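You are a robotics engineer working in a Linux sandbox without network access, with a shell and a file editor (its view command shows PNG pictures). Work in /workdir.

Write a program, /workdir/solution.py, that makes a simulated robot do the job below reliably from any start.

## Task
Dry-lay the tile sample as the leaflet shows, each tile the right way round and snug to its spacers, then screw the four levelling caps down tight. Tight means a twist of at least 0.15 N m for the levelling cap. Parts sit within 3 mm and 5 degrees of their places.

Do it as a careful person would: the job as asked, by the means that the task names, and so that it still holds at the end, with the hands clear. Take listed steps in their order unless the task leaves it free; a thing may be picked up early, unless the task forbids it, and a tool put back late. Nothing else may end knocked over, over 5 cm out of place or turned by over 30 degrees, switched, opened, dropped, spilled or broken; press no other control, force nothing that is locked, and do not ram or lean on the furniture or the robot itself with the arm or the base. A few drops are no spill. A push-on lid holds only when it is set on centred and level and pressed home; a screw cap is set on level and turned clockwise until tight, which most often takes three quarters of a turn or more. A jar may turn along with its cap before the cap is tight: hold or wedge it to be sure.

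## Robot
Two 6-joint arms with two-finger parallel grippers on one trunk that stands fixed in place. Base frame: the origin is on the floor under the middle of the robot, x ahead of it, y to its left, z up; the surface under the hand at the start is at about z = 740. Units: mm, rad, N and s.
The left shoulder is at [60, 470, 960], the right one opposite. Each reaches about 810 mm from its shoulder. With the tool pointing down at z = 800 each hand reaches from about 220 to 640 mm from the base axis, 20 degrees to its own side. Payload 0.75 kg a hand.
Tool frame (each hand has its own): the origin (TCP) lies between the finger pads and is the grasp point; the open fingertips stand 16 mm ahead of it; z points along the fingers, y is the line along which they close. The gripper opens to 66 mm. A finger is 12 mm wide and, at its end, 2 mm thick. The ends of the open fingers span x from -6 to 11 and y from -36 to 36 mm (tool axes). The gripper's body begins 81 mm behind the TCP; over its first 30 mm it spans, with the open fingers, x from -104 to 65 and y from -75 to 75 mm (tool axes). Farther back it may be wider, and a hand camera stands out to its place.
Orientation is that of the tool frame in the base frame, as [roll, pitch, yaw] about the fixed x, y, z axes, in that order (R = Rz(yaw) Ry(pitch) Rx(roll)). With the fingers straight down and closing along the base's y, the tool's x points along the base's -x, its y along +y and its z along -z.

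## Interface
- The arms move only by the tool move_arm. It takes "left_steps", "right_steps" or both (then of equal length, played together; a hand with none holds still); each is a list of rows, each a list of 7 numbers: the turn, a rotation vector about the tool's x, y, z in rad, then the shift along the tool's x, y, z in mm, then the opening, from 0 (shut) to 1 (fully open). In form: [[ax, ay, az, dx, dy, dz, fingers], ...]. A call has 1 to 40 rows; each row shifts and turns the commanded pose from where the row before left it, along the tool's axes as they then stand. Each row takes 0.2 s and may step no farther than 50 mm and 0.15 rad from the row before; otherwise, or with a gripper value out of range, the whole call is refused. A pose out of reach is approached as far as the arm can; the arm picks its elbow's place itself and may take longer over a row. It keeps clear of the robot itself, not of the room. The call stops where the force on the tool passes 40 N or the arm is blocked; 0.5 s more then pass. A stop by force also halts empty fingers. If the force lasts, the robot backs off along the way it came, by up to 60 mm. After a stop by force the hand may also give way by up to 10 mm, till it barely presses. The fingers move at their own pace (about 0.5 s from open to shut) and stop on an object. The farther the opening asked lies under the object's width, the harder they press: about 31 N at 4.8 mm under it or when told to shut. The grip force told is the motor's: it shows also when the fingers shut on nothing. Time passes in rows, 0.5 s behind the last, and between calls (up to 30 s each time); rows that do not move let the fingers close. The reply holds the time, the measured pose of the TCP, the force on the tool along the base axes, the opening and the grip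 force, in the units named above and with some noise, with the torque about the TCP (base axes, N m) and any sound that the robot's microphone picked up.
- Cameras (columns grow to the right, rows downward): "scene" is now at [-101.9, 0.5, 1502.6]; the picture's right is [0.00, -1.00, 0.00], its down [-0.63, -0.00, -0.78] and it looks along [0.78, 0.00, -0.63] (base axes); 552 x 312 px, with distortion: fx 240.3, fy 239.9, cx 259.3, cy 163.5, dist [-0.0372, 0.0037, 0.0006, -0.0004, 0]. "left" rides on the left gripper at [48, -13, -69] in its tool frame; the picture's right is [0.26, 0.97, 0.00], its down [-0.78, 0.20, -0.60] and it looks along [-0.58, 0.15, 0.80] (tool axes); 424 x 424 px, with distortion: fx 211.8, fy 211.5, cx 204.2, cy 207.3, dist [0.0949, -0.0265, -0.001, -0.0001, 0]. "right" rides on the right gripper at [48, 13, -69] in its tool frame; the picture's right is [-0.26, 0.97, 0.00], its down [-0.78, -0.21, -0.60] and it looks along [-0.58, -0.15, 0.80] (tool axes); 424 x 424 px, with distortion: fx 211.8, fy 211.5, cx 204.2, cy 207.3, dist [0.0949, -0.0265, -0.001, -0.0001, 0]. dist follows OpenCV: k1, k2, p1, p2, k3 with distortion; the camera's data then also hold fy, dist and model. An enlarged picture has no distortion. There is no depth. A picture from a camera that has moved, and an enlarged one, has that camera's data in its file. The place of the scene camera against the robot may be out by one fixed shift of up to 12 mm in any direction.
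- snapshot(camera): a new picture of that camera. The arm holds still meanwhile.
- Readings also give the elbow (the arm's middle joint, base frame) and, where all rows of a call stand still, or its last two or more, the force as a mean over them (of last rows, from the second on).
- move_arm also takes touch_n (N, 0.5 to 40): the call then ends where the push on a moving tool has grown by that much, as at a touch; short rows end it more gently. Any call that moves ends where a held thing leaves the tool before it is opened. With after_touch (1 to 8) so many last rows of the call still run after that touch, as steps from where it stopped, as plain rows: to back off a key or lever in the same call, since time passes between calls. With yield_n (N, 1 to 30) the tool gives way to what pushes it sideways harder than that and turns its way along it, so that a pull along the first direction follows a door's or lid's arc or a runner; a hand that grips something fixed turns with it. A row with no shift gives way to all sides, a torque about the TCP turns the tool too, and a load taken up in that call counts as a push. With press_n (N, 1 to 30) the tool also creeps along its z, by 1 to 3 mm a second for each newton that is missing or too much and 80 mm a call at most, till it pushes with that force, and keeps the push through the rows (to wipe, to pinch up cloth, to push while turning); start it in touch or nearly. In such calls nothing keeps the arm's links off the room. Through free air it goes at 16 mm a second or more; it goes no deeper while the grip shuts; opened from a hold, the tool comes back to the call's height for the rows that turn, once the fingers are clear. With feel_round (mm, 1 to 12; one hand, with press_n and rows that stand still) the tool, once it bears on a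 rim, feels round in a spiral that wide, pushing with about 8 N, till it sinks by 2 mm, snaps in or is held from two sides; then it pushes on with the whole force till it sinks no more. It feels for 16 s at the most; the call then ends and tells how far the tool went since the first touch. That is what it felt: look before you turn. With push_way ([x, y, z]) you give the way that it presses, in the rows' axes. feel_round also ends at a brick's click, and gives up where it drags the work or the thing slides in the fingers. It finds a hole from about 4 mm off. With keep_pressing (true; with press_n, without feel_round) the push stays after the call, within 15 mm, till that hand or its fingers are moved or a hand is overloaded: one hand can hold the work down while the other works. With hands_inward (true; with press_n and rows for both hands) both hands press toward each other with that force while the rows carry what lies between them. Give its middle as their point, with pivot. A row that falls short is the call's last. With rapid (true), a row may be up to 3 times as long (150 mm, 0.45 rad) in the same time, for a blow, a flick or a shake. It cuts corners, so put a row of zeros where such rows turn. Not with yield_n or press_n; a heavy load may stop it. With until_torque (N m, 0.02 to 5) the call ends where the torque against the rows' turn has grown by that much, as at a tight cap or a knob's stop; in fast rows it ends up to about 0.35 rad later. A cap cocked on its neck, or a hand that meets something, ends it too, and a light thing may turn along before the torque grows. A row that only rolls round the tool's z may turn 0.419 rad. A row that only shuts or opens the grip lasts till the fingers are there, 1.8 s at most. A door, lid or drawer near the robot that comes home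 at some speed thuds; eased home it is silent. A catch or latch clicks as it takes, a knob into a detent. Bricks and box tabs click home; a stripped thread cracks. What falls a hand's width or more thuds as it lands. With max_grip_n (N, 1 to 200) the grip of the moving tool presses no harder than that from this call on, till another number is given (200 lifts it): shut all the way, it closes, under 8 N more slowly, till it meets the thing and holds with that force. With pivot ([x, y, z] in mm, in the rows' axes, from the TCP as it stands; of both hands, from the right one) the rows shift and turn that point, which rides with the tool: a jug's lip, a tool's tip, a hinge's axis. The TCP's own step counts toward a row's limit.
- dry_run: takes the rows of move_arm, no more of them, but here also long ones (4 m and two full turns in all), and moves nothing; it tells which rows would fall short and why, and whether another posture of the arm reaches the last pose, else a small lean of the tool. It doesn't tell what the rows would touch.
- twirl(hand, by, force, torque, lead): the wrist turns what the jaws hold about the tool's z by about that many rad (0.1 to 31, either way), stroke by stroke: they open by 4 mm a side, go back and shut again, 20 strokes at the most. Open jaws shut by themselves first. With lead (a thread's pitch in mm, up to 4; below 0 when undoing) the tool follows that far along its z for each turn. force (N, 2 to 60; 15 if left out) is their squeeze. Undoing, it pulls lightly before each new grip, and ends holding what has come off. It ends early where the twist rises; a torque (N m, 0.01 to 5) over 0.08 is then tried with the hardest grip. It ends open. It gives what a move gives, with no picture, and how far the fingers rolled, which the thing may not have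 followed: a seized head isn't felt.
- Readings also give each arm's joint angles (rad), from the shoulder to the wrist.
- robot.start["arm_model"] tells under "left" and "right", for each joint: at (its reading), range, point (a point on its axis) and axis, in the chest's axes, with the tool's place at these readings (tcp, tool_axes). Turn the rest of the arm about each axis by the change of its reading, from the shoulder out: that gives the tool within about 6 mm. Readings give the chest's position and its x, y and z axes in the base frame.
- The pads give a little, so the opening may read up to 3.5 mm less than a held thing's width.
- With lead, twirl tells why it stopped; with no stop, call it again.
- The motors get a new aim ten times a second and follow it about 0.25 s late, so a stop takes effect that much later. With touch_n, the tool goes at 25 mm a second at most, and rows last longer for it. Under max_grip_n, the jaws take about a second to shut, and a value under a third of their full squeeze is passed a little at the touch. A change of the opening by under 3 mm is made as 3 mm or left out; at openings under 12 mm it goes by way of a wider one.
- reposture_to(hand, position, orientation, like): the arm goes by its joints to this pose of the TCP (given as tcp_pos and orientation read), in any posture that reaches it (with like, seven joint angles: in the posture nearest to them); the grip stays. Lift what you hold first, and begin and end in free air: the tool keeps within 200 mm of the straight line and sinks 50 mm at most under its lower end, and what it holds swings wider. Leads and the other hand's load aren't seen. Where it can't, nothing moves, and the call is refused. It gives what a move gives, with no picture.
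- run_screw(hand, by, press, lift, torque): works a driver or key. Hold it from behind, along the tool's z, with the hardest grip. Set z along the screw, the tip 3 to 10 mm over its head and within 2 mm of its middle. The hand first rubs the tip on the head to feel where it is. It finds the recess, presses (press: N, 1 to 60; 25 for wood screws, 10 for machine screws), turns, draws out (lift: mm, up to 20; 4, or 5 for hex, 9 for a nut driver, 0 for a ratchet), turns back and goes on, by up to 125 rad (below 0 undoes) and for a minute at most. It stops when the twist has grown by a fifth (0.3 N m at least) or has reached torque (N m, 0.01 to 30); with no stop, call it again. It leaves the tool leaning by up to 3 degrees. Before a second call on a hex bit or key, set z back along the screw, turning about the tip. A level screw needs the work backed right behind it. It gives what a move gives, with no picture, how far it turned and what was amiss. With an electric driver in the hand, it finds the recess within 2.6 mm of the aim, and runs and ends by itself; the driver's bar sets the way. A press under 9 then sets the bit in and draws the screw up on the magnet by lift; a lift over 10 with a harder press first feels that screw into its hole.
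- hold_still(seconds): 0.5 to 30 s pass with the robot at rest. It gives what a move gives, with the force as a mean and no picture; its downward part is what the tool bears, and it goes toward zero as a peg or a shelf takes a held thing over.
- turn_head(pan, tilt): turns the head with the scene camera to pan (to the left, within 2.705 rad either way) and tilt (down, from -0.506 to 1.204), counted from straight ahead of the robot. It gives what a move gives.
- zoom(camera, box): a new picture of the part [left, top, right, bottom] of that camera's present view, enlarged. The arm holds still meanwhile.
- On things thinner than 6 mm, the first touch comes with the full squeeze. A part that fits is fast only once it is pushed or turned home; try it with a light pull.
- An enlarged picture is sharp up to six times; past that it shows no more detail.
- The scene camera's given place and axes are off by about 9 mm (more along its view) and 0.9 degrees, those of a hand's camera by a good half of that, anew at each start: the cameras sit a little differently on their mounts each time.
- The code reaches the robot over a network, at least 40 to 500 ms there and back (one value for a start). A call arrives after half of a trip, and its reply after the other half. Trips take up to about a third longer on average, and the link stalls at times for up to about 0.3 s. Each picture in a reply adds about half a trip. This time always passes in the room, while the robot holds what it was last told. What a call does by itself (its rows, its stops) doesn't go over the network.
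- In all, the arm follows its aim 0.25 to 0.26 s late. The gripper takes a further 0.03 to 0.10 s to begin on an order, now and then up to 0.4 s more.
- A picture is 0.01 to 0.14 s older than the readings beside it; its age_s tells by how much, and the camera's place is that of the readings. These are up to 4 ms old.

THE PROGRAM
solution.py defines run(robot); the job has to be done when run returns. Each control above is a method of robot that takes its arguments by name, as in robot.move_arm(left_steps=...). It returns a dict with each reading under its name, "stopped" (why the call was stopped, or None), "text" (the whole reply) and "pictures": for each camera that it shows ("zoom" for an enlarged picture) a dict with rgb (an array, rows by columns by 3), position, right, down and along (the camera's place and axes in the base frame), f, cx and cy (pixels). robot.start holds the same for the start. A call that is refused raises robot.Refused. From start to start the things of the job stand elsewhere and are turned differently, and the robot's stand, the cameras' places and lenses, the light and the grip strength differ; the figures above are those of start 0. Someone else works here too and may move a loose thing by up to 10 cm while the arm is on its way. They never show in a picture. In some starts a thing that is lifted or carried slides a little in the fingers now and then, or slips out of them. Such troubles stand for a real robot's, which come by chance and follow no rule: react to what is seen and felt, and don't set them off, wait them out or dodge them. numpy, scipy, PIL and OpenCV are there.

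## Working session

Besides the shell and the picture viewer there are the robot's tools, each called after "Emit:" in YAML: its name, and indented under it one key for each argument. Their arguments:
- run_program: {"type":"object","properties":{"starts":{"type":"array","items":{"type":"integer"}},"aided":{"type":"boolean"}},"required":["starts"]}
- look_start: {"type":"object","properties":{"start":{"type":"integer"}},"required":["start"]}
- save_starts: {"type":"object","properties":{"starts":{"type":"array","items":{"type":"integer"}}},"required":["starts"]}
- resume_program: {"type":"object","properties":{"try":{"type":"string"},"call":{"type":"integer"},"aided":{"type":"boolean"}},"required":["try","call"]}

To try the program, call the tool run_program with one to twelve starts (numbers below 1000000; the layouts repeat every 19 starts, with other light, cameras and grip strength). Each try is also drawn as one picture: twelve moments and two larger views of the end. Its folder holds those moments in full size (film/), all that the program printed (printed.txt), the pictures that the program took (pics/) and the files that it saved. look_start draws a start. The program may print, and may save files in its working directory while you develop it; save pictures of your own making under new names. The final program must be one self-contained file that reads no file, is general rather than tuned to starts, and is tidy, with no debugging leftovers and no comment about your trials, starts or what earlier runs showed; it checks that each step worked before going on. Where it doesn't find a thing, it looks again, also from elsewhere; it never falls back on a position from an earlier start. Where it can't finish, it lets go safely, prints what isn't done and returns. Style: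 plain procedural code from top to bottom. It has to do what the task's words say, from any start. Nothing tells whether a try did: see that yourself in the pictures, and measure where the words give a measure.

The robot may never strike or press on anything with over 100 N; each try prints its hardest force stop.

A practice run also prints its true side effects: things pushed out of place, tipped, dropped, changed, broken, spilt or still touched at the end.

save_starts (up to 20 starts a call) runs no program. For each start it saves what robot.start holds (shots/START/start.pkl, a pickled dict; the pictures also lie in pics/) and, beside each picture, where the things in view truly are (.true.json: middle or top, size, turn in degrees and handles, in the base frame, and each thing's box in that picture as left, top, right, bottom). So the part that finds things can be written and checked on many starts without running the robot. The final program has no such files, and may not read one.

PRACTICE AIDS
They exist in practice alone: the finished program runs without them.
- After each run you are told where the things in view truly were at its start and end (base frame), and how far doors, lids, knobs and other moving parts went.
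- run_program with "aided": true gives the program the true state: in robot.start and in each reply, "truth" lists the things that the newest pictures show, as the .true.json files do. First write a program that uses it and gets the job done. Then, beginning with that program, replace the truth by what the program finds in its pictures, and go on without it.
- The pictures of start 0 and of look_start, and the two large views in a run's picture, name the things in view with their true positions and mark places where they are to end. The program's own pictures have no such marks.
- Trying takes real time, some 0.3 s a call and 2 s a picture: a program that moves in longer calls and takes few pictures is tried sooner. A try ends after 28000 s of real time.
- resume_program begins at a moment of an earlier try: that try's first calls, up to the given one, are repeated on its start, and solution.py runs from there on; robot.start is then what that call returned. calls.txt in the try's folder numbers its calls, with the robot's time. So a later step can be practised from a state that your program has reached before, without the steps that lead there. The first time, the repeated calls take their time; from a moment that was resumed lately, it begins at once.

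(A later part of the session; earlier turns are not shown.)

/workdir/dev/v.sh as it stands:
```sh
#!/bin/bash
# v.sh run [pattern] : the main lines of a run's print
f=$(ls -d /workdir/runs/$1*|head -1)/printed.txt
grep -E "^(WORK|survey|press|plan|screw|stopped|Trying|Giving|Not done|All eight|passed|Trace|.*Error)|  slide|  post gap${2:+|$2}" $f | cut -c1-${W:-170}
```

Emit:
run_program:
  starts: [1,6,3,8]
  aided: true

```text
start 1: the program ran to its end; ended at 1758 s after 1148 calls; force stops 0; side effects: none; picture: runs/034_start1/film.png
truly, at the start (base frame, mm): edge tile middle [418.0, 113.0, 748.0], turned 77.0 degrees; corner tile middle [394.0, 248.0, 748.0], turned 30.0 degrees; edge tile middle [423.0, -423.0, 748.0], turned 10.0 degrees; corner tile middle [372.0, -300.0, 748.0], turned -89.0 degrees; edge tile middle [518.0, 334.0, 748.0], turned -134.0 degrees; corner tile middle [531.0, 179.0, 748.0], turned -162.0 degrees; edge tile middle [485.0, -297.0, 748.0], turned -148.0 degrees; corner tile middle [529.0, -396.0, 748.0], turned 127.0 degrees; levelling cap middle [756.0, 247.0, 754.0], turned 89.0 degrees; levelling cap middle [601.0, 71.0, 754.0], turned 59.0 degrees; levelling cap middle [618.0, -231.0, 754.0], turned -63.0 degrees; levelling cap middle [641.0, -340.0, 754.0], turned -88.0 degrees
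truly, at the end (base frame, mm): edge tile middle [478.0, -81.0, 760.0], turned 92.0 degrees; corner tile middle [601.0, -19.0, 760.0], turned -1.0 degrees; edge tile middle [539.0, -141.0, 760.0], turned 179.0 degrees; corner tile middle [479.0, -141.0, 760.0], turned 180.0 degrees; edge tile middle [540.0, -20.0, 760.0], turned 0.0 degrees; corner tile middle [479.0, -20.0, 760.0], turned 90.0 degrees; edge tile middle [601.0, -80.0, 760.0], turned -89.0 degrees; corner tile middle [601.0, -141.0, 760.0], turned -89.0 degrees; levelling cap middle [809.0, 252.0, 754.0], turned 88.0 degrees; levelling cap middle [509.0, -50.0, 782.0], turned 70.0 degrees; levelling cap middle [570.0, -111.0, 782.0], turned -104.0 degrees; levelling cap middle [570.0, -50.0, 782.0], turned -96.0 degrees

start 6: the program ran to its end; ended at 2015 s after 1180 calls; force stops 0; side effects: none; picture: runs/034_start6/film.png
truly, at the start (base frame, mm): edge tile middle [362.0, 140.0, 748.0], turned 0.0 degrees; corner tile middle [367.0, 355.0, 748.0], turned 149.0 degrees; edge tile middle [280.0, -299.0, 748.0], turned -126.0 degrees; corner tile middle [305.0, -212.0, 748.0], turned -97.0 degrees; edge tile middle [465.0, 259.0, 748.0], turned 119.0 degrees; corner tile middle [475.0, 170.0, 748.0], turned -170.0 degrees; edge tile middle [399.0, -243.0, 748.0], turned 118.0 degrees; corner tile middle [405.0, -386.0, 748.0], turned -8.0 degrees; levelling cap middle [572.0, 348.0, 754.0], turned -93.0 degrees; levelling cap middle [569.0, 273.0, 754.0], turned 170.0 degrees; levelling cap middle [520.0, -191.0, 754.0], turned -116.0 degrees; levelling cap middle [539.0, -252.0, 754.0], turned -96.0 degrees
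truly, at the end (base frame, mm): edge tile middle [440.0, 31.0, 760.0], turned 1.0 degrees; corner tile middle [379.0, 31.0, 760.0], turned 90.0 degrees; edge tile middle [501.0, -30.0, 760.0], turned -90.0 degrees; corner tile middle [379.0, -91.0, 760.0], turned -180.0 degrees; edge tile middle [379.0, -30.0, 760.0], turned 90.0 degrees; corner tile middle [501.0, 32.0, 760.0], turned -1.0 degrees; edge tile middle [440.0, -91.0, 760.0], turned 180.0 degrees; corner tile middle [501.0, -91.0, 760.0], turned -90.0 degrees; levelling cap middle [410.0, -60.0, 782.0], turned 161.0 degrees; levelling cap middle [410.0, 0.0, 782.0], turned 95.0 degrees; levelling cap middle [470.0, 0.0, 782.0], turned -130.0 degrees; levelling cap middle [470.0, -60.0, 782.0], turned -34.0 degrees

start 3: the program ran to its end; ended at 1762 s after 1246 calls; force stops 0; side effects: none; picture: runs/034_start3/film.png
truly, at the start (base frame, mm): edge tile middle [434.0, 231.0, 748.0], turned -165.0 degrees; corner tile middle [446.0, 325.0, 748.0], turned -62.0 degrees; edge tile middle [472.0, -257.0, 748.0], turned 176.0 degrees; corner tile middle [398.0, -139.0, 748.0], turned -132.0 degrees; edge tile middle [600.0, 364.0, 748.0], turned 153.0 degrees; corner tile middle [541.0, 241.0, 748.0], turned -35.0 degrees; edge tile middle [581.0, -196.0, 748.0], turned 142.0 degrees; corner tile middle [599.0, -388.0, 748.0], turned -107.0 degrees; levelling cap middle [711.0, 337.0, 754.0], turned 175.0 degrees; levelling cap middle [643.0, 198.0, 754.0], turned -157.0 degrees; levelling cap middle [690.0, -134.0, 754.0], turned -105.0 degrees; levelling cap middle [677.0, -255.0, 754.0], turned 145.0 degrees
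truly, at the end (base frame, mm): edge tile middle [601.0, 20.0, 760.0], turned -90.0 degrees; corner tile middle [479.0, 80.0, 760.0], turned 91.0 degrees; edge tile middle [479.0, 20.0, 760.0], turned 90.0 degrees; corner tile middle [479.0, -41.0, 760.0], turned -180.0 degrees; edge tile middle [540.0, 81.0, 760.0], turned 0.0 degrees; corner tile middle [601.0, 80.0, 760.0], turned 0.0 degrees; edge tile middle [540.0, -41.0, 760.0], turned 180.0 degrees; corner tile middle [601.0, -41.0, 760.0], turned -90.0 degrees; levelling cap middle [510.0, 50.0, 782.0], turned 111.0 degrees; levelling cap middle [571.0, 50.0, 782.0], turned -165.0 degrees; levelling cap middle [510.0, -11.0, 782.0], turned -76.0 degrees; levelling cap middle [570.0, -11.0, 782.0], turned -169.0 degrees

start 8: the program ran to its end; ended at 1930 s after 1278 calls; force stops 0; side effects: none; picture: runs/034_start8/film.png
truly, at the start (base frame, mm): edge tile middle [363.0, 166.0, 748.0], turned 59.0 degrees; corner tile middle [391.0, 360.0, 748.0], turned 89.0 degrees; edge tile middle [389.0, -340.0, 748.0], turned 32.0 degrees; corner tile middle [353.0, -237.0, 748.0], turned -139.0 degrees; edge tile middle [556.0, 355.0, 748.0], turned 94.0 degrees; corner tile middle [495.0, 227.0, 748.0], turned 40.0 degrees; edge tile middle [487.0, -210.0, 748.0], turned 101.0 degrees; corner tile middle [460.0, -453.0, 748.0], turned 74.0 degrees; levelling cap middle [616.0, 205.0, 754.0], turned -111.0 degrees; levelling cap middle [642.0, 114.0, 754.0], turned -174.0 degrees; levelling cap middle [595.0, -221.0, 754.0], turned -83.0 degrees; levelling cap middle [733.0, -289.0, 754.0], turned 21.0 degrees
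truly, at the end (base frame, mm): edge tile middle [490.0, 31.0, 760.0], turned 0.0 degrees; corner tile middle [430.0, 31.0, 760.0], turned 90.0 degrees; edge tile middle [551.0, -31.0, 760.0], turned -90.0 degrees; corner tile middle [551.0, -91.0, 760.0], turned -90.0 degrees; edge tile middle [429.0, -30.0, 760.0], turned 90.0 degrees; corner tile middle [551.0, 30.0, 760.0], turned -1.0 degrees; edge tile middle [490.0, -91.0, 760.0], turned -180.0 degrees; corner tile middle [429.0, -91.0, 760.0], turned 180.0 degrees; levelling cap middle [520.0, -61.0, 782.0], turned -168.0 degrees; levelling cap middle [460.0, 0.0, 782.0], turned 148.0 degrees; levelling cap middle [520.0, 0.0, 782.0], turned -34.0 degrees; levelling cap middle [459.0, -61.0, 782.0], turned 11.0 degrees
```

```bash
cd /workdir; for r in 034_start1 034_start6 034_start3 034_start8; do echo "== $r"; W=110 dev/v.sh $r | grep -vE "^survey|  slide|post gap|press plan" | tr '\n' ';' | sed 's/;WORK/\nWORK/g' | cut -c1-230; echo; done
```

```text
== 034_start1
WORK ('edge', 0) 1;plan edge 0 cost 25.0 of 22.8 right arrives [ 483.14 -279.93]
WORK ('edge', 0) 2
WORK ('edge', 1) 1;plan edge 1 cost 17.8 of 15.3 left arrives [506.69 351.43]
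WORK ('edge', 3) 1;plan edge 3 cost 6.3 of 4.9 right arrives [ 422.85 -407.76]
WORK ('edge', 2) 1;plan edge 2 cost 16.7 of 4.9 left arrives [410.64 129.94]
WORK ('corner', 0) 1;plan corner 0 cost 80.1 of 68.5 left arrives [384.6  264.25]
WORK ('corner', 0) 2
WORK ('corner', 0) 3
WORK ('corner', 3) 1;plan corner 3 cost 18.1 of 15.1 right arrives [ 528.27 -378.93]
WORK ('corner', 1) 1;plan corner 1 cost 11.8 of 10.8 left arrives [522.84 196.65]
WORK ('corner', 2) 1;plan corner 2 cost 10.4 of 9.6 right arrives [ 369.09 -285.06]
WORK ('cap', 0) 1;plan cap 0 cost 19.8 of 17.9 right arrives [ 639.82 -321.76];screw 0 right gap 9.0 stroke 85 lean 30
WORK ('cap', 3) 1;plan cap 3 cost 21.1 of 14.4 right arrives [ 614.74 -212.86];screw 3 right gap 9.0 stroke 90 lean 15
WORK ('cap', 1) 1;plan cap 1 cost 27.3 of 13.7 left arrives [593.68  89.63];screw 1 right gap 9.0 stroke 90 lean 15
WORK ('cap', 2) 1;plan cap 2 cost 93.0 of 13.4 left relay [747.12 267.97];Trying anew: the cap is no longer where it was seen.
WORK ('cap', 2) 2;Trying anew: no cap lies where a hand can take it.
WORK ('cap', 2) 3;Trying anew: no cap lies where a hand can take it.
WORK ('cap', 2) 4;Trying anew: no cap lies where a hand can take it.
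WORK ('cap', 2) 5;Trying anew: no cap lies where a hand can take it.
WORK ('cap', 2) 6;Trying anew: no cap lies where a hand can take it.
WORK ('cap', 2) 7;Trying anew: no cap lies where a hand can take it.;Not done: tightening the near right cap.;passed {('edge', 0): 2, ('edge', 1): 1, ('edge', 3): 1, ('edge', 2): 1, ('corner', 0): 3, ('corner', 3): 1, (';

== 034_start6
WORK ('edge', 0) 1;plan edge 0 cost 11.5 of 8.5 right arrives [ 295.14 -296.52]
WORK ('edge', 0) 2
WORK ('edge', 1) 1;plan edge 1 cost 5.2 of 4.9 left arrives [378.85 143.72]
WORK ('edge', 1) 2
WORK ('edge', 3) 1;plan edge 3 cost 5.0 of 5.0 right arrives [ 414.95 -240.51]
WORK ('edge', 3) 2
WORK ('edge', 3) 3
WORK ('edge', 2) 1;plan edge 2 cost 5.1 of 4.9 left arrives [482.07 262.68]
WORK ('edge', 2) 2
WORK ('corner', 0) 1;plan corner 0 cost 17.6 of 15.1 left arrives [491.59 173.25]
WORK ('corner', 3) 1;plan corner 3 cost 15.8 of 14.1 right arrives [ 420.57 -383.82]
WORK ('corner', 3) 2
WORK ('corner', 1) 1;plan corner 1 cost 11.0 of 9.6 left arrives [383.9  359.27]
WORK ('corner', 2) 1;plan corner 2 cost 10.5 of 9.7 right arrives [ 320.96 -208.41]
WORK ('cap', 0) 1;plan cap 0 cost 15.1 of 14.0 right arrives [ 536.02 -188.12];screw 0 left gap 9.0 stroke 90 lean 15
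WORK ('cap', 3) 1;plan cap 3 cost 18.6 of 13.4 right arrives [ 555.2  -249.16];screw 3 right gap 9.0 stroke 90 lean 6
WORK ('cap', 1) 1;plan cap 1 cost 27.7 of 13.4 left arrives [586.66 275.9 ];screw 1 right gap 9.0 stroke 90 lean 6
WORK ('cap', 2) 1;plan cap 2 cost 30.3 of 13.5 left arrives [589.48 351.36];screw 2 right gap 9.0 stroke 90 lean 6;All eight tiles are laid and all four caps are tight.;passed {('edge', 0): 2, ('edge', 1): 2, ('edge', 3): 3, ('edg

== 034_start3
WORK ('edge', 0) 1;plan edge 0 cost 41.5 of 37.1 left arrives [434.54 255.08]
WORK ('edge', 0) 2
WORK ('edge', 1) 1;plan edge 1 cost 6.6 of 5.5 left arrives [601.49 389.28]
WORK ('edge', 3) 1;plan edge 3 cost 7.8 of 7.5 right arrives [ 583.49 -172.18]
WORK ('edge', 2) 1;plan edge 2 cost 10.2 of 5.3 right arrives [ 473.68 -233.98]
WORK ('corner', 0) 1;plan corner 0 cost 24.8 of 22.4 left arrives [541.93 265.33]
WORK ('corner', 3) 1;plan corner 3 cost 32.4 of 27.5 right arrives [ 601.05 -364.32]
WORK ('corner', 1) 1;plan corner 1 cost 12.0 of 9.7 left arrives [446.77 349.97]
WORK ('corner', 2) 1;plan corner 2 cost 9.7 of 9.7 right arrives [ 399.39 -114.94]
WORK ('cap', 0) 1;plan cap 0 cost 17.7 of 16.7 left arrives [644.16 222.23];screw 0 left gap 9.0 stroke 90 lean 30
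WORK ('cap', 3) 1;plan cap 3 cost 30.1 of 23.7 right arrives [ 679.16 -231.46];screw 3 right gap 9.0 stroke 70 lean 35
WORK ('cap', 1) 1;plan cap 1 cost 39.9 of 13.7 left arrives [712.35 362.31];screw 1 left gap 9.0 stroke 90 lean 15
WORK ('cap', 2) 1;plan cap 2 cost 46.2 of 14.7 right arrives [ 692.66 -109.8 ];screw 2 right gap 9.0 stroke 90 lean 23;All eight tiles are laid and all four caps are tight.;passed {('edge', 0): 2, ('edge', 1): 1, ('edge', 3): 1, (

== 034_start8
WORK ('edge', 0) 1;plan edge 0 cost 23.9 of 21.3 right arrives [ 393.08 -342.74];Trying anew: the edge is no longer where it was seen.
WORK ('edge', 0) 2;plan edge 0 cost 23.7 of 21.3 right arrives [ 460.6  -353.05]
WORK ('edge', 0) 3
WORK ('edge', 1) 1;plan edge 1 cost 6.8 of 5.6 left arrives [371.57 165.1 ]
WORK ('edge', 3) 1;plan edge 3 cost 5.1 of 5.0 right arrives [ 493.28 -212.38]
WORK ('edge', 2) 1;plan edge 2 cost 8.1 of 5.0 left arrives [566.68 352.35]
WORK ('corner', 0) 1;plan corner 0 cost 24.6 of 23.0 left arrives [504.89 224.83]
WORK ('corner', 3) 1;plan corner 3 cost 15.7 of 13.9 right arrives [ 357.93 -239.  ]
WORK ('corner', 1) 1;plan corner 1 cost 10.2 of 9.7 left arrives [401.4 359. ]
WORK ('corner', 2) 1;plan corner 2 cost 9.9 of 9.7 right arrives [ 463.53 -455.92]
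WORK ('cap', 0) 1;plan cap 0 cost 18.4 of 16.5 right arrives [ 601.17 -225.12];screw 0 right gap 9.0 stroke 90 lean 30
WORK ('cap', 3) 1;plan cap 3 cost 47.7 of 13.6 left arrives [626.11 201.56];screw 3 right gap 9.0 stroke 90 lean 15
WORK ('cap', 1) 1;plan cap 1 cost 36.0 of 13.6 left arrives [650.96 110.39];screw 1 right gap 9.0 stroke 90 lean 15
WORK ('cap', 2) 1;plan cap 2 cost 72.8 of 13.4 right arrives [ 738.82 -294.13];screw 2 right gap 9.0 stroke 90 lean 6;All eight tiles are laid and all four caps are tight.;passed {('edge', 0): 3, ('edge', 1): 1, ('edge', 3): 1, ('
```

View /workdir/runs/034_start1/film.png

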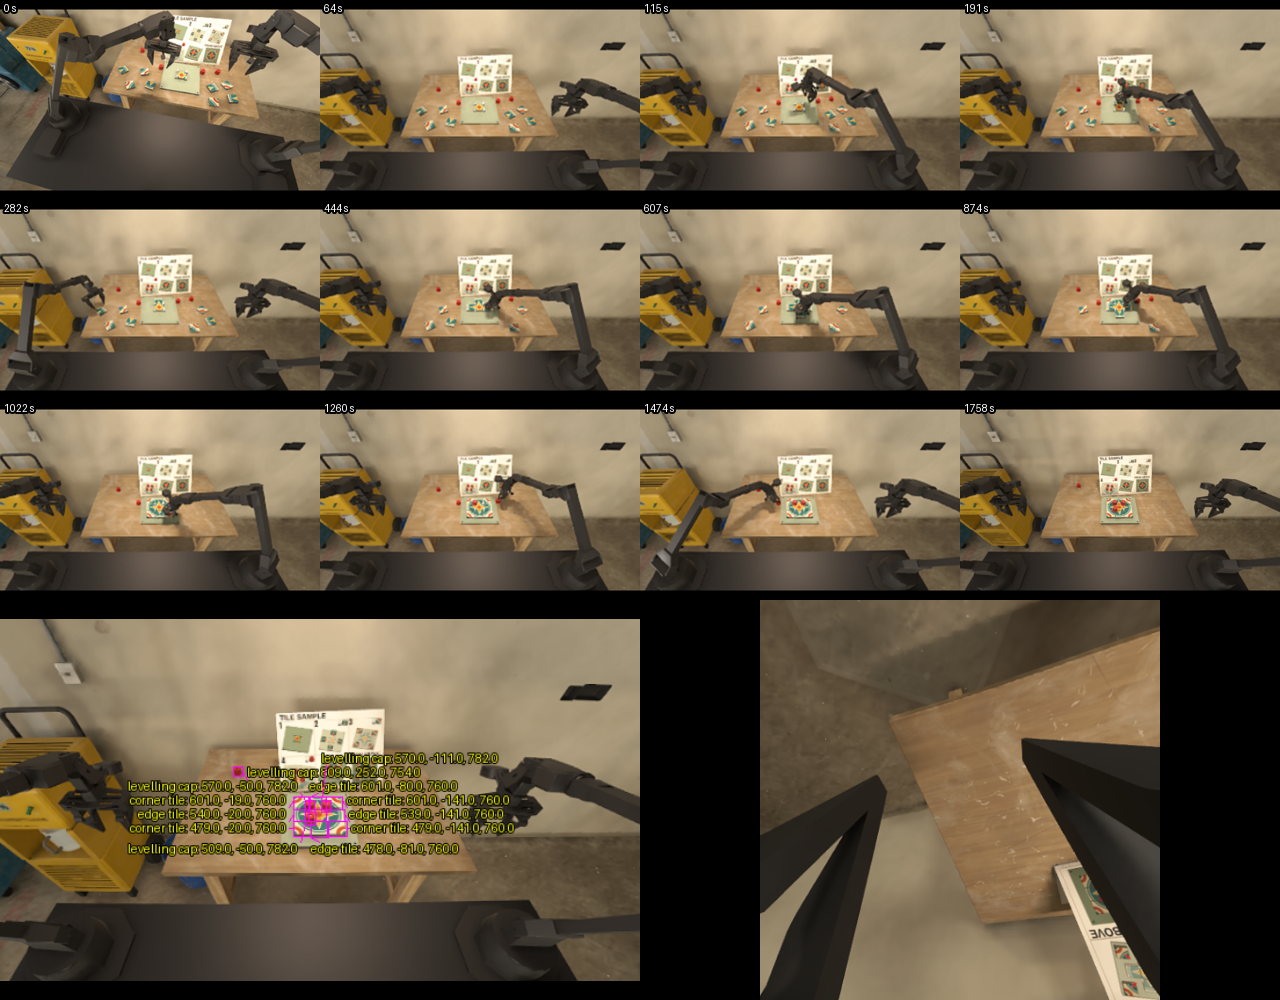

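```bash
cd /workdir && ls && wc -l src/*.py && cat src/a_geom.py src/c_arm.py
```

```text
build.sh
dev
kd.pkl
list.py
m1.png
m2.png
pics
q1.py
runs
shots
solution.py
src
src_v1
src_v2
src_v3
start0
t.png
t1.png
t2.png
t3.png
  157 src/a_geom.py
  285 src/b_vision.py
  326 src/c_arm.py
  288 src/d_look.py
  235 src/e_plan.py
   87 src/f_carry.py
  190 src/g_slide.py
  103 src/h_cap.py
   96 src/z_main.py
 1767 total
"""Dry-lays the tile sample and screws its four levelling caps down.

Lengths are in mm, angles in rad, poses are 4x4 matrices in the base frame.
"""
import collections
import contextlib
import functools
import itertools

import cv2
import numpy as np
from numpy.linalg import inv, norm
from scipy.ndimage import gaussian_filter1d
from scipy.optimize import least_squares
from scipy.spatial.transform import Rotation

DEG = np.pi / 180
QUARTER = np.pi / 2
UP = np.array([0.0, 0.0, 1.0])

# The kit.
TABLE_Z = 740.0
BOARD_HALF, BOARD_Z = 130.0, 752.0
TILE_HALF, TILE_THICK, PITCH = 29.0, 16.0, 61.0
FACE_Z = BOARD_Z + TILE_THICK
SPACER_ARM, POST_RADIUS, POST_TOP, THREAD_START, THREAD_PITCH = 12.5, 4.1, 23.0, 9.0, 3.0
CAP_HEIGHT, CAP_RADIUS, FLANGE_RADIUS, FLANGE_HEIGHT, BORE_RADIUS = 28.0, 15.05, 18.0, 5.9, 4.42

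# The robot.
SIDE = {"left": -1, "right": 1}
UPPER_ARM, FOREARM, HAND, ELBOW_SET = 305.85, 300.0, 199.8, 0.196
WRIST_REACH = 599.0
FULL_OPEN = 66.0
TIP = np.array([4.4, 0.0, 15.0])
TIP_HALF_WIDTH = 5.0


# ---------------------------------------------------------------- geometry

def rot_x(a):
    c, s = np.cos(a), np.sin(a)
    return np.array([[1, 0, 0], [0, c, -s], [0, s, c]])


def rot_y(a):
    c, s = np.cos(a), np.sin(a)
    return np.array([[c, 0, s], [0, 1, 0], [-s, 0, c]])


def rot_z(a):
    c, s = np.cos(a), np.sin(a)
    return np.array([[c, -s, 0], [s, c, 0], [0, 0, 1]])


def rotvec(R):
    return Rotation.from_matrix(R[:3, :3]).as_rotvec()


def pose(R=np.eye(3), p=(0, 0, 0)):
    M = np.eye(4)
    M[:3, :3], M[:3, 3] = R, p
    return M


def shift(x, y, z):
    return pose(p=(x, y, z))


def flat(x, y, z, yaw=0.0):
    return pose(rot_z(yaw), (x, y, z))


def nudge(v):
    """The pose of a shift v[:3] and a rotation vector v[3:6]."""
    return pose(cv2.Rodrigues(np.array(v[3:6], float))[0], v[:3])


def difference(A, B):
    """The nudge that takes A to B, in A's axes."""
    D = inv(A) @ B
    return np.r_[D[:3, 3], rotvec(D)]


def apply(M, P):
    return np.asarray(P, float) @ M[:3, :3].T + M[:3, 3]


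def wrap(a):
    return (a + np.pi) % (2 * np.pi) - np.pi


def yaw_of(M):
    return np.arctan2(M[1, 0], M[0, 0])


def tilt_of(M):
    return np.arccos(np.clip(M[2, 2], -1, 1))


def leaning(heading, lean):
    """Tool axes with the fingers down, closing level, their tips leaning towards the heading."""
    return rot_z(heading) @ rot_y(-lean) @ np.diag([-1.0, 1.0, -1.0])


def heading_of(M):
    return np.arctan2(-M[0, 1], M[1, 1])


def tool_at(point, R, in_tool=TIP):
    """The tool pose with axes R that puts a point of the tool at a point of the room."""
    return pose(R, np.asarray(point, float) - R @ in_tool)


# ---------------------------------------------------------------- arm kinematics

def shoulder(hand):
    return np.array([60.0, -470.0 * SIDE[hand], 960.0])


def bearing(hand, point):
    d = np.asarray(point)[:2] - shoulder(hand)[:2]
    return np.arctan2(d[1], d[0])


def forward(hand, q):
    s = SIDE[hand]
    upper = rot_z(s * q[0]) @ rot_y(q[1] + ELBOW_SET - QUARTER)
    fore = rot_z(s * q[0]) @ rot_y(q[1] + q[2] - QUARTER)
    tool = fore @ rot_x(s * q[3]) @ rot_y(q[4]) @ rot_x(s * q[5])
    p = shoulder(hand) + UPPER_ARM * upper[:, 0] + FOREARM * fore[:, 0] + HAND * tool[:, 0]
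    return pose(tool @ rot_y(QUARTER), p)


def wrist_of(M):
    return M[:3, 3] - HAND * M[:3, 2]


def joints_for(hand, M):
    s = SIDE[hand]
    w = wrist_of(M) - shoulder(hand)
    d = norm(w)
    bend = np.arccos(np.clip((d * d - UPPER_ARM ** 2 - FOREARM ** 2) / (2 * UPPER_ARM * FOREARM), -1, 1))
    rise = np.arcsin(w[2] / d) + np.arctan2(FOREARM * np.sin(bend), UPPER_ARM + FOREARM * np.cos(bend))
    waist, lift, elbow = np.arctan2(w[1], w[0]), QUARTER - ELBOW_SET - rise, bend + ELBOW_SET
    W = (rot_z(waist) @ rot_y(lift + elbow - QUARTER)).T @ M[:3, :3] @ rot_y(-QUARTER)
    return np.array([s * waist, lift, elbow, s * np.arctan2(W[1, 0], -W[2, 0]),
                     np.arccos(np.clip(W[0, 0], -1, 1)), s * np.arctan2(W[0, 1], W[0, 2])])


def jacobian(hand, q, in_tool=TIP):
    """How a point of the tool shifts and the tool turns with each joint, in base axes."""
    M = forward(hand, q)
    columns = []
    for step in np.eye(6) * 1e-5:
        N = forward(hand, q + step)
        columns.append(np.r_[apply(N, in_tool) - apply(M, in_tool), rotvec(N[:3, :3] @ M[:3, :3].T)])
    return np.array(columns).T / 1e-5

# ---------------------------------------------------------------- moving an arm

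# An arm's error model: joint offsets, camera shift and turn, shift of the base, bending of three joints.
MODEL_SPREAD = np.r_[np.array([1.5, 1, 1, 3, 3, 3]) * DEG, [4] * 3, [0.45 * DEG] * 3, 20, 20, 4, [0.15 * DEG] * 3]
JOINT_RANGE = np.array([[-170, -100, 15, -170, 3, -173], [170, 69.9, 175, 170, 125, 173]]) * DEG
STIFFNESS = np.array([69, 220, 197, 75, 110, 10]) * 1000.0


class Trouble(Exception):
    """A step did not work out."""


def reading_of(reply, hand):
    return pose(Rotation.from_euler("xyz", reply[hand + "_orientation"]).as_matrix(), reply[hand + "_tcp_pos"])


def new_arm(robot, hand):
    read = reading_of(robot.start, hand)
    mount = inv(read) @ given_camera(robot.start["pictures"][hand])
    return {"robot": robot, "hand": hand, "read": read, "aim": read, "mounts": [mount], "mount": mount.copy(),
            "plain view": robot.start["pictures"][hand],
            "width": robot.start[hand + "_grip_width"], "opening": FULL_OPEN, "reply": robot.start,
            "model": np.zeros(len(MODEL_SPREAD)), "views": [], "way": np.zeros(6), "held": None,
            "displaced": np.eye(4)}


def joint_errors(model, q):
    fore = np.sin(q[1] + q[2])
    tool = np.sin(q[1] + q[2] + q[4])
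    return model[:6] + np.array([0, model[15] * 3 * (np.sin(q[1] + ELBOW_SET) - 0.8), model[16] * (2 * fore + tool - 2.3),
                                 0, model[17] * 2 * (tool - 0.3), 0])


def true_pose(arm, read=None, model=None):
    """Where the tool truly is at a reading."""
    model = arm["model"] if model is None else model
    q = joints_for(arm["hand"], arm["read"] if read is None else read)
    return shift(*model[12:15]) @ forward(arm["hand"], q + joint_errors(model, q))


def joints_to_read(arm, M):
    """What the joints read when the tool truly is at M."""
    q = joints_for(arm["hand"], shift(*-arm["model"][12:15]) @ M)
    return q - joint_errors(arm["model"], q)


def can_reach(arm, M, spare=0.0):
    if not 240 < norm(wrist_of(M) - arm["model"][12:15] - shoulder(arm["hand"])) < WRIST_REACH - spare:
        return False
    q = joints_to_read(arm, M) / DEG
    return q[1] < 69 and abs(q[3]) < 80 and 12 < q[4] < 118 and abs(q[5]) < 166


def lead(arm, q, way):
    """How far the command has to lie beyond the joints to move them the given ways against friction and weight."""
    out = norm(forward(arm["hand"], q)[:2, 3] - shoulder(arm["hand"])[:2])
    friction = np.array([0.25, 0.1 + 0.0012 * out, 0.42, 0.15, 0.1, 0.2]) * DEG
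    return np.array([0, 0.06 - 0.0024 * out, -0.68, 0, -0.12, 0]) * DEG + way * friction


def aim_for(arm, command):
    """The pose to command for these joint angles; a command beyond a joint's range would be lost track of."""
    return forward(arm["hand"], np.clip(command, *JOINT_RANGE))


def take_reply(arm, reply):
    hand = arm["hand"]
    arm.update(reply=reply, read=reading_of(reply, hand), width=reply[hand + "_grip_width"])
    if reply["stopped"]:
        arm.update(aim=arm["read"], way=np.zeros(6))
    return reply["stopped"]


def send(arm, aims, still=0):
    """Commands a series of poses, as the motors read them; gives the reason if the arm was stopped."""
    rows, last = [], arm["aim"]
    for aim in aims:
        step = difference(last, aim)
        n = int(np.ceil(max(norm(step[:3]) / 48, norm(step[3:]) / 0.145, 1e-3)))
        for k in range(n):
            turned = nudge(step * k / n)[:3, :3]
            rows.append([*(step[3:] / n), *(turned.T @ step[:3] / n), arm["opening"] / FULL_OPEN])
        last = aim
    rows += [[0, 0, 0, 0, 0, 0, arm["opening"] / FULL_OPEN]] * still
    arm["aim"] = last
    for k in range(0, len(rows), 40):
        steps = {arm["hand"] + "_steps": [[float(v) for v in row] for row in rows[k:k + 40]]}
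        stopped = take_reply(arm, arm["robot"].move_arm(**steps))
        if stopped:
            note("stopped", arm["hand"], stopped)  #DEV
            return stopped
    return None


def follow(arm, poses, still=0, wrench=np.zeros(6)):
    """Takes the tool through true poses, one a row, while its tip exerts a wrench (N, N mm; base axes)."""
    turning = joints_for(arm["hand"], arm["read"])
    aims = []
    for M in poses:
        q = joints_to_read(arm, M)
        moving = abs(q - turning) > 0.05 * DEG
        arm["way"] = np.where(moving, np.sign(q - turning), arm["way"])
        turning = np.where(moving, q, turning)
        aims.append(aim_for(arm, q + lead(arm, q, arm["way"]) + jacobian(arm["hand"], q).T @ wrench / STIFFNESS))
    return send(arm, aims, still)


def eased(n):
    t = np.arange(1, n + 1) / n
    return 0.3 * t + 0.7 * t * t * (3 - 2 * t)


def straight(A, B, step=18.0, turn=0.08):
    """Poses that take the fingertips in a line from A to B."""
    a, b = apply(A, TIP), apply(B, TIP)
    spin = difference(A, B)[3:]
    n = int(np.ceil(max(norm(b - a) / step, norm(spin) / turn, 1e-3)))
    return [tool_at(a + t * (b - a), (A @ nudge(np.r_[0, 0, 0, t * spin]))[:3, :3]) for t in eased(n)]


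def miss_of(arm, goal, point=TIP):
    """Shift of a tool point and turn, in base axes, that would bring the tool to the goal."""
    M = true_pose(arm)
    return np.r_[apply(goal, point) - apply(M, point), rotvec(goal[:3, :3] @ M[:3, :3].T)]


def settle(arm, goal, level=1.0, height=1.5, angle=0.8 * DEG, point=TIP, tries=8):
    """Trims the pose till it is within the tolerances, with as few of the stiff big joints as will do."""
    hand = arm["hand"]
    weights = 1 / np.array([level, level, height, angle, angle, angle])
    for attempt in range(tries + 1):
        miss = miss_of(arm, goal, point) * weights
        if max(norm(miss[:2]), abs(miss[2]), norm(miss[3:])) < 1:
            note("  settled", attempt, miss[:3] / weights[:3], miss[3:] / weights[3:] / DEG)  #DEV
            return True
        if attempt == tries:
            break
        q = joints_for(hand, arm["read"])
        J = jacobian(hand, q, point) * weights[:, None]
        options = []
        for used in itertools.product((False, True), repeat=3):
            used = np.r_[used, [True] * 3]
            dq = np.zeros(6)
            dq[used] = np.linalg.solve(J[:, used].T @ J[:, used] + np.eye(used.sum()) * 300, J[:, used].T @ miss)
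            scatter = np.where(dq * arm["way"] < 0, 0.14, 0.07) * DEG * used * norm(J, axis=0)
            options.append((norm(J @ dq - miss) ** 2 + norm(scatter[:3]) ** 2 * 0.6, dq))
        dq = min(options, key=lambda option: option[0])[1]
        moving = abs(dq) > 0.03 * DEG
        way = np.where(moving, np.sign(dq), arm["way"])
        command = joints_for(hand, arm["aim"]) + dq * moving + 0.8 * (lead(arm, q, way) - lead(arm, q, arm["way"]))
        if attempt:
            command += np.where(stuck & (way == arm["way"]) & moving, way * 0.08 * DEG, 0)
        arm["way"] = way
        if send(arm, [aim_for(arm, command)], still=2):
            return False
        stuck = moving & ((joints_for(hand, arm["read"]) - q) * way < 0.35 * abs(dq))
    note("  not settled", miss[:3] / weights[:3], miss[3:] / weights[3:] / DEG)  #DEV
    return False


def sink(arm, depth):
    """Lowers a settled tool slowly; joints that hardly have to move keep their trim."""
    q = joints_for(arm["hand"], arm["read"])
    dq = joints_to_read(arm, shift(0, 0, -depth) @ true_pose(arm)) - q
    way = np.where(abs(dq) > 0.04 * depth * DEG, np.sign(dq), arm["way"])
    command = joints_for(arm["hand"], arm["aim"]) + 0.9 * (lead(arm, q, way) - lead(arm, q, arm["way"]))
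    arm["way"] = way
    return send(arm, [aim_for(arm, command + t * dq) for t in np.linspace(0, 1, int(depth / 1.5) + 1)], still=2)


def go_to(arm, goal, step=18.0, still=2):
    """A straight move through free air."""
    if follow(arm, straight(true_pose(arm), goal, step), still):
        raise Trouble("the %s arm was stopped: %s" % (arm["hand"], arm["reply"]["stopped"]))
    note("  go", arm["hand"], apply(goal, TIP), "miss", miss_of(arm, goal)[:3])  #DEV


def set_fingers(arm, opening, still=3):
    arm["opening"] = float(np.clip(opening, 0, FULL_OPEN))
    send(arm, [], still)
    return arm["width"]


def swing(hand, A, B):
    """Poses from A to B that stay within reach and within the wrist's range, and keep a held thing level."""
    ends = []
    for M in (A, B):
        heading = heading_of(M)
        lean = np.arctan2(M[:3, 2] @ rot_z(heading)[:, 0], -M[2, 2])
        w = wrist_of(M) - shoulder(hand)
        waist = np.arctan2(w[1], w[0])
        ends.append(np.r_[waist, np.hypot(w[0], w[1]), M[2, 3], wrap(heading - waist), lean,
                          rotvec(leaning(heading, lean).T @ M[:3, :3])])
    change = ends[1] - ends[0]
    turn = max(abs(change[0] + change[3]) + abs(change[4]), 1.3 * abs(change[3]))
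    poses = []
    for t in eased(int(np.ceil(max(norm(B[:3, 3] - A[:3, 3]) / 24, turn / 0.1, 2)))):
        waist, out, z, heading, lean, *rest = ends[0] + t * change
        R = leaning(waist + heading, lean) @ nudge(np.r_[0, 0, 0, rest])[:3, :3]
        height = z - HAND * R[2, 2] - shoulder(hand)[2]
        out = min(out, np.sqrt((WRIST_REACH + 2) ** 2 - height ** 2))
        poses.append(pose(R, shoulder(hand) + rot_z(waist) @ (out, 0, height) + HAND * R[:, 2]))
    return poses


# ---------------------------------------------------------------- keeping clear

def finger_outline(width, side, depth=66.0):
    """Points on the surface of one wedge-shaped finger, in the tool's frame."""
    back = np.arange(0, depth, 4.0)
    half, thick = TIP_HALF_WIDTH + 0.36 * back, 2 + 0.36 * back
    return np.vstack([np.c_[TIP[0] + u * half, side * (width / 2 + v * thick), TIP[2] - back]
                      for u, v in ((-1, 0), (-1, 1), (1, 0), (1, 1), (1, 0.5), (0, 0), (0, 1))])


@functools.lru_cache(maxsize=64)
def hand_balls(hand, width):
    """The hand as balls (x, y, z, radius) in the tool's frame: fingers, camera, bracket, wrist and rail."""
    fingers = np.vstack([finger_outline(width, side) for side in (-1, 1)])
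    balls = [(54, 14 * SIDE[hand], -77, 17), (40, 8 * SIDE[hand], -85, 8), (-80, 0, -130, 36), (0, 0, -170, 50)]
    balls += [(x, y, -92, 14) for x in (-12, 24) for y in range(-66, 67, 22)]
    balls += [(x, side * (width / 2 + y), -58, 12) for x in (-10, 22) for y in (8, 18) for side in (-1, 1)]
    return np.vstack([np.c_[fingers, np.zeros(len(fingers))], balls])


@functools.lru_cache(maxsize=4)
def part_balls(kind):
    """The lower outline of a part as balls in its own frame."""
    if kind == "cap":
        a = np.arange(12) * np.pi / 6
        return np.c_[FLANGE_RADIUS * np.cos(a), FLANGE_RADIUS * np.sin(a), 0 * a - CAP_HEIGHT, 0 * a]
    steps = np.linspace(-TILE_HALF, TILE_HALF, 9)
    return np.array([(x, y, -TILE_THICK, 0) for x in steps for y in steps])


def moved_balls(M, balls):
    return np.c_[apply(M, balls[:, :3]), balls[:, 3]]


def prism(M, half_x, half_y, rounding=0.0):
    return M[0, 3], M[1, 3], M[2, 3], yaw_of(M), half_x, half_y, rounding


def spacers(job):
    prisms = []
    for k in range(4):
        M = job["board"] @ flat(0, 0, 0, k * QUARTER) @ shift(PITCH / 2, PITCH / 2, 0)
        low = M @ shift(0, 0, -5)
        prisms += [prism(M @ shift(0, 0, POST_TOP), 0, 0, POST_RADIUS), prism(low, SPACER_ARM, 1.5), prism(low, 1.5, SPACER_ARM)]
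    return prisms


def part_prisms(part):
    M = part["pose"]
    if part["kind"] == "cap":
        return [prism(M, 0, 0, CAP_RADIUS), prism(M @ shift(0, 0, FLANGE_HEIGHT - CAP_HEIGHT), 0, 0, FLANGE_RADIUS)]
    return [prism(M, TILE_HALF, TILE_HALF)]


def obstacles(job, without=None, above=0.0):
    """All that stands higher than a level, as upright prisms: top centre, yaw, half sizes and rounding."""
    board = job["board"]
    prisms = spacers(job) + [prism(board, TILE_HALF, TILE_HALF), prism(board @ shift(0, 0, -TILE_THICK), BOARD_HALF, BOARD_HALF)]
    for part in job["parts"]:
        if part is not without:
            prisms += part_prisms(part)
    return np.array([p for p in prisms if p[2] > above + 5])


def distances(balls, prisms):
    """Level distance and height of each ball's centre from each prism."""
    dx, dy = balls[:, None, 0] - prisms[:, 0], balls[:, None, 1] - prisms[:, 1]
    c, s = np.cos(prisms[:, 3]), np.sin(prisms[:, 3])
    x, y = abs(c * dx + s * dy) - prisms[:, 4], abs(c * dy - s * dx) - prisms[:, 5]
    level = np.hypot(np.maximum(x, 0), np.maximum(y, 0)) + np.minimum(np.maximum(x, y), 0) - prisms[:, 6]
    return level, balls[:, None, 2] - prisms[:, 2]


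def clearance(balls, prisms):
    level, above = distances(balls, prisms)
    gap = np.hypot(np.maximum(level, 0), np.maximum(above, 0)) + np.minimum(np.maximum(level, above), 0)
    return (gap - balls[:, None, 3]).min()


def rise_needed(balls, prisms, beside, over):
    level, above = distances(balls, prisms)
    return np.where(level - balls[:, None, 3] < beside, over + balls[:, None, 3] - above, -1e3).max()


def travel(job, arm, goal, still=2):
    """Takes the hand, with what it holds, up, across and down to the goal, clear of all that stands about."""
    start = true_pose(arm)
    balls = hand_balls(arm["hand"], arm["width"])
    held = arm["held"]
    if held:
        balls = np.vstack([balls, moved_balls(held["in_tool"], part_balls(held["kind"]))])
    prisms = np.vstack([obstacles(job, held), prism(shift(0, 0, TABLE_Z + CAP_HEIGHT - 6), 5e3, 5e3)])
    across = [start] + swing(arm["hand"], start, goal)
    lifts = np.array([max(0.0, rise_needed(moved_balls(M, balls), prisms, 22, 14 if held else 24)) for M in across])
    heights = np.array([M[2, 3] for M in across]) + lifts
    heights = np.minimum(np.maximum.accumulate(heights), np.maximum.accumulate(heights[::-1])[::-1])
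    heights = np.max([np.r_[heights[1:], heights[-1]], heights, np.r_[heights[0], heights[:-1]]], axis=0)
    across = [shift(0, 0, z - M[2, 3]) @ M for M, z in zip(across, heights)]
    path = straight(start, across[0], 14) + across[1:] + straight(across[-1], goal, 14)
    if follow(arm, path, still):
        raise Trouble("the %s arm was stopped: %s" % (arm["hand"], arm["reply"]["stopped"]))
    note("  travel", arm["hand"], apply(goal, TIP), "miss", miss_of(arm, goal)[:3], "rows", len(path))  #DEV


def parking(hand):
    """A pose out of the head camera's view of the table and out of the other hand's way."""
    return pose(leaning(0.0, 0.0), (310, -470 * SIDE[hand], 960))


def park(job, arm):
    """Parks the hand, and commands that pose outright so that the sum of its steps starts afresh."""
    robot, hand = job["robot"], arm["hand"]
    if norm(true_pose(arm)[:3, 3] - parking(hand)[:3, 3]) > 60:
        travel(job, arm, parking(hand), still=0)
        aim = arm["aim"]
        note("  park lag", (joints_for(arm["hand"], aim) - joints_for(arm["hand"], arm["read"])) / DEG)  #DEV
        with contextlib.suppress(robot.Refused):
            take_reply(arm, robot.reposture_to(hand=hand, position=aim[:3, 3].tolist(), like=arm["reply"][hand + "_joint angles"],
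                                               orientation=Rotation.from_matrix(aim[:3, :3]).as_euler("xyz").tolist()))
        arm.update(way=np.zeros(6), displaced=np.eye(4))
```

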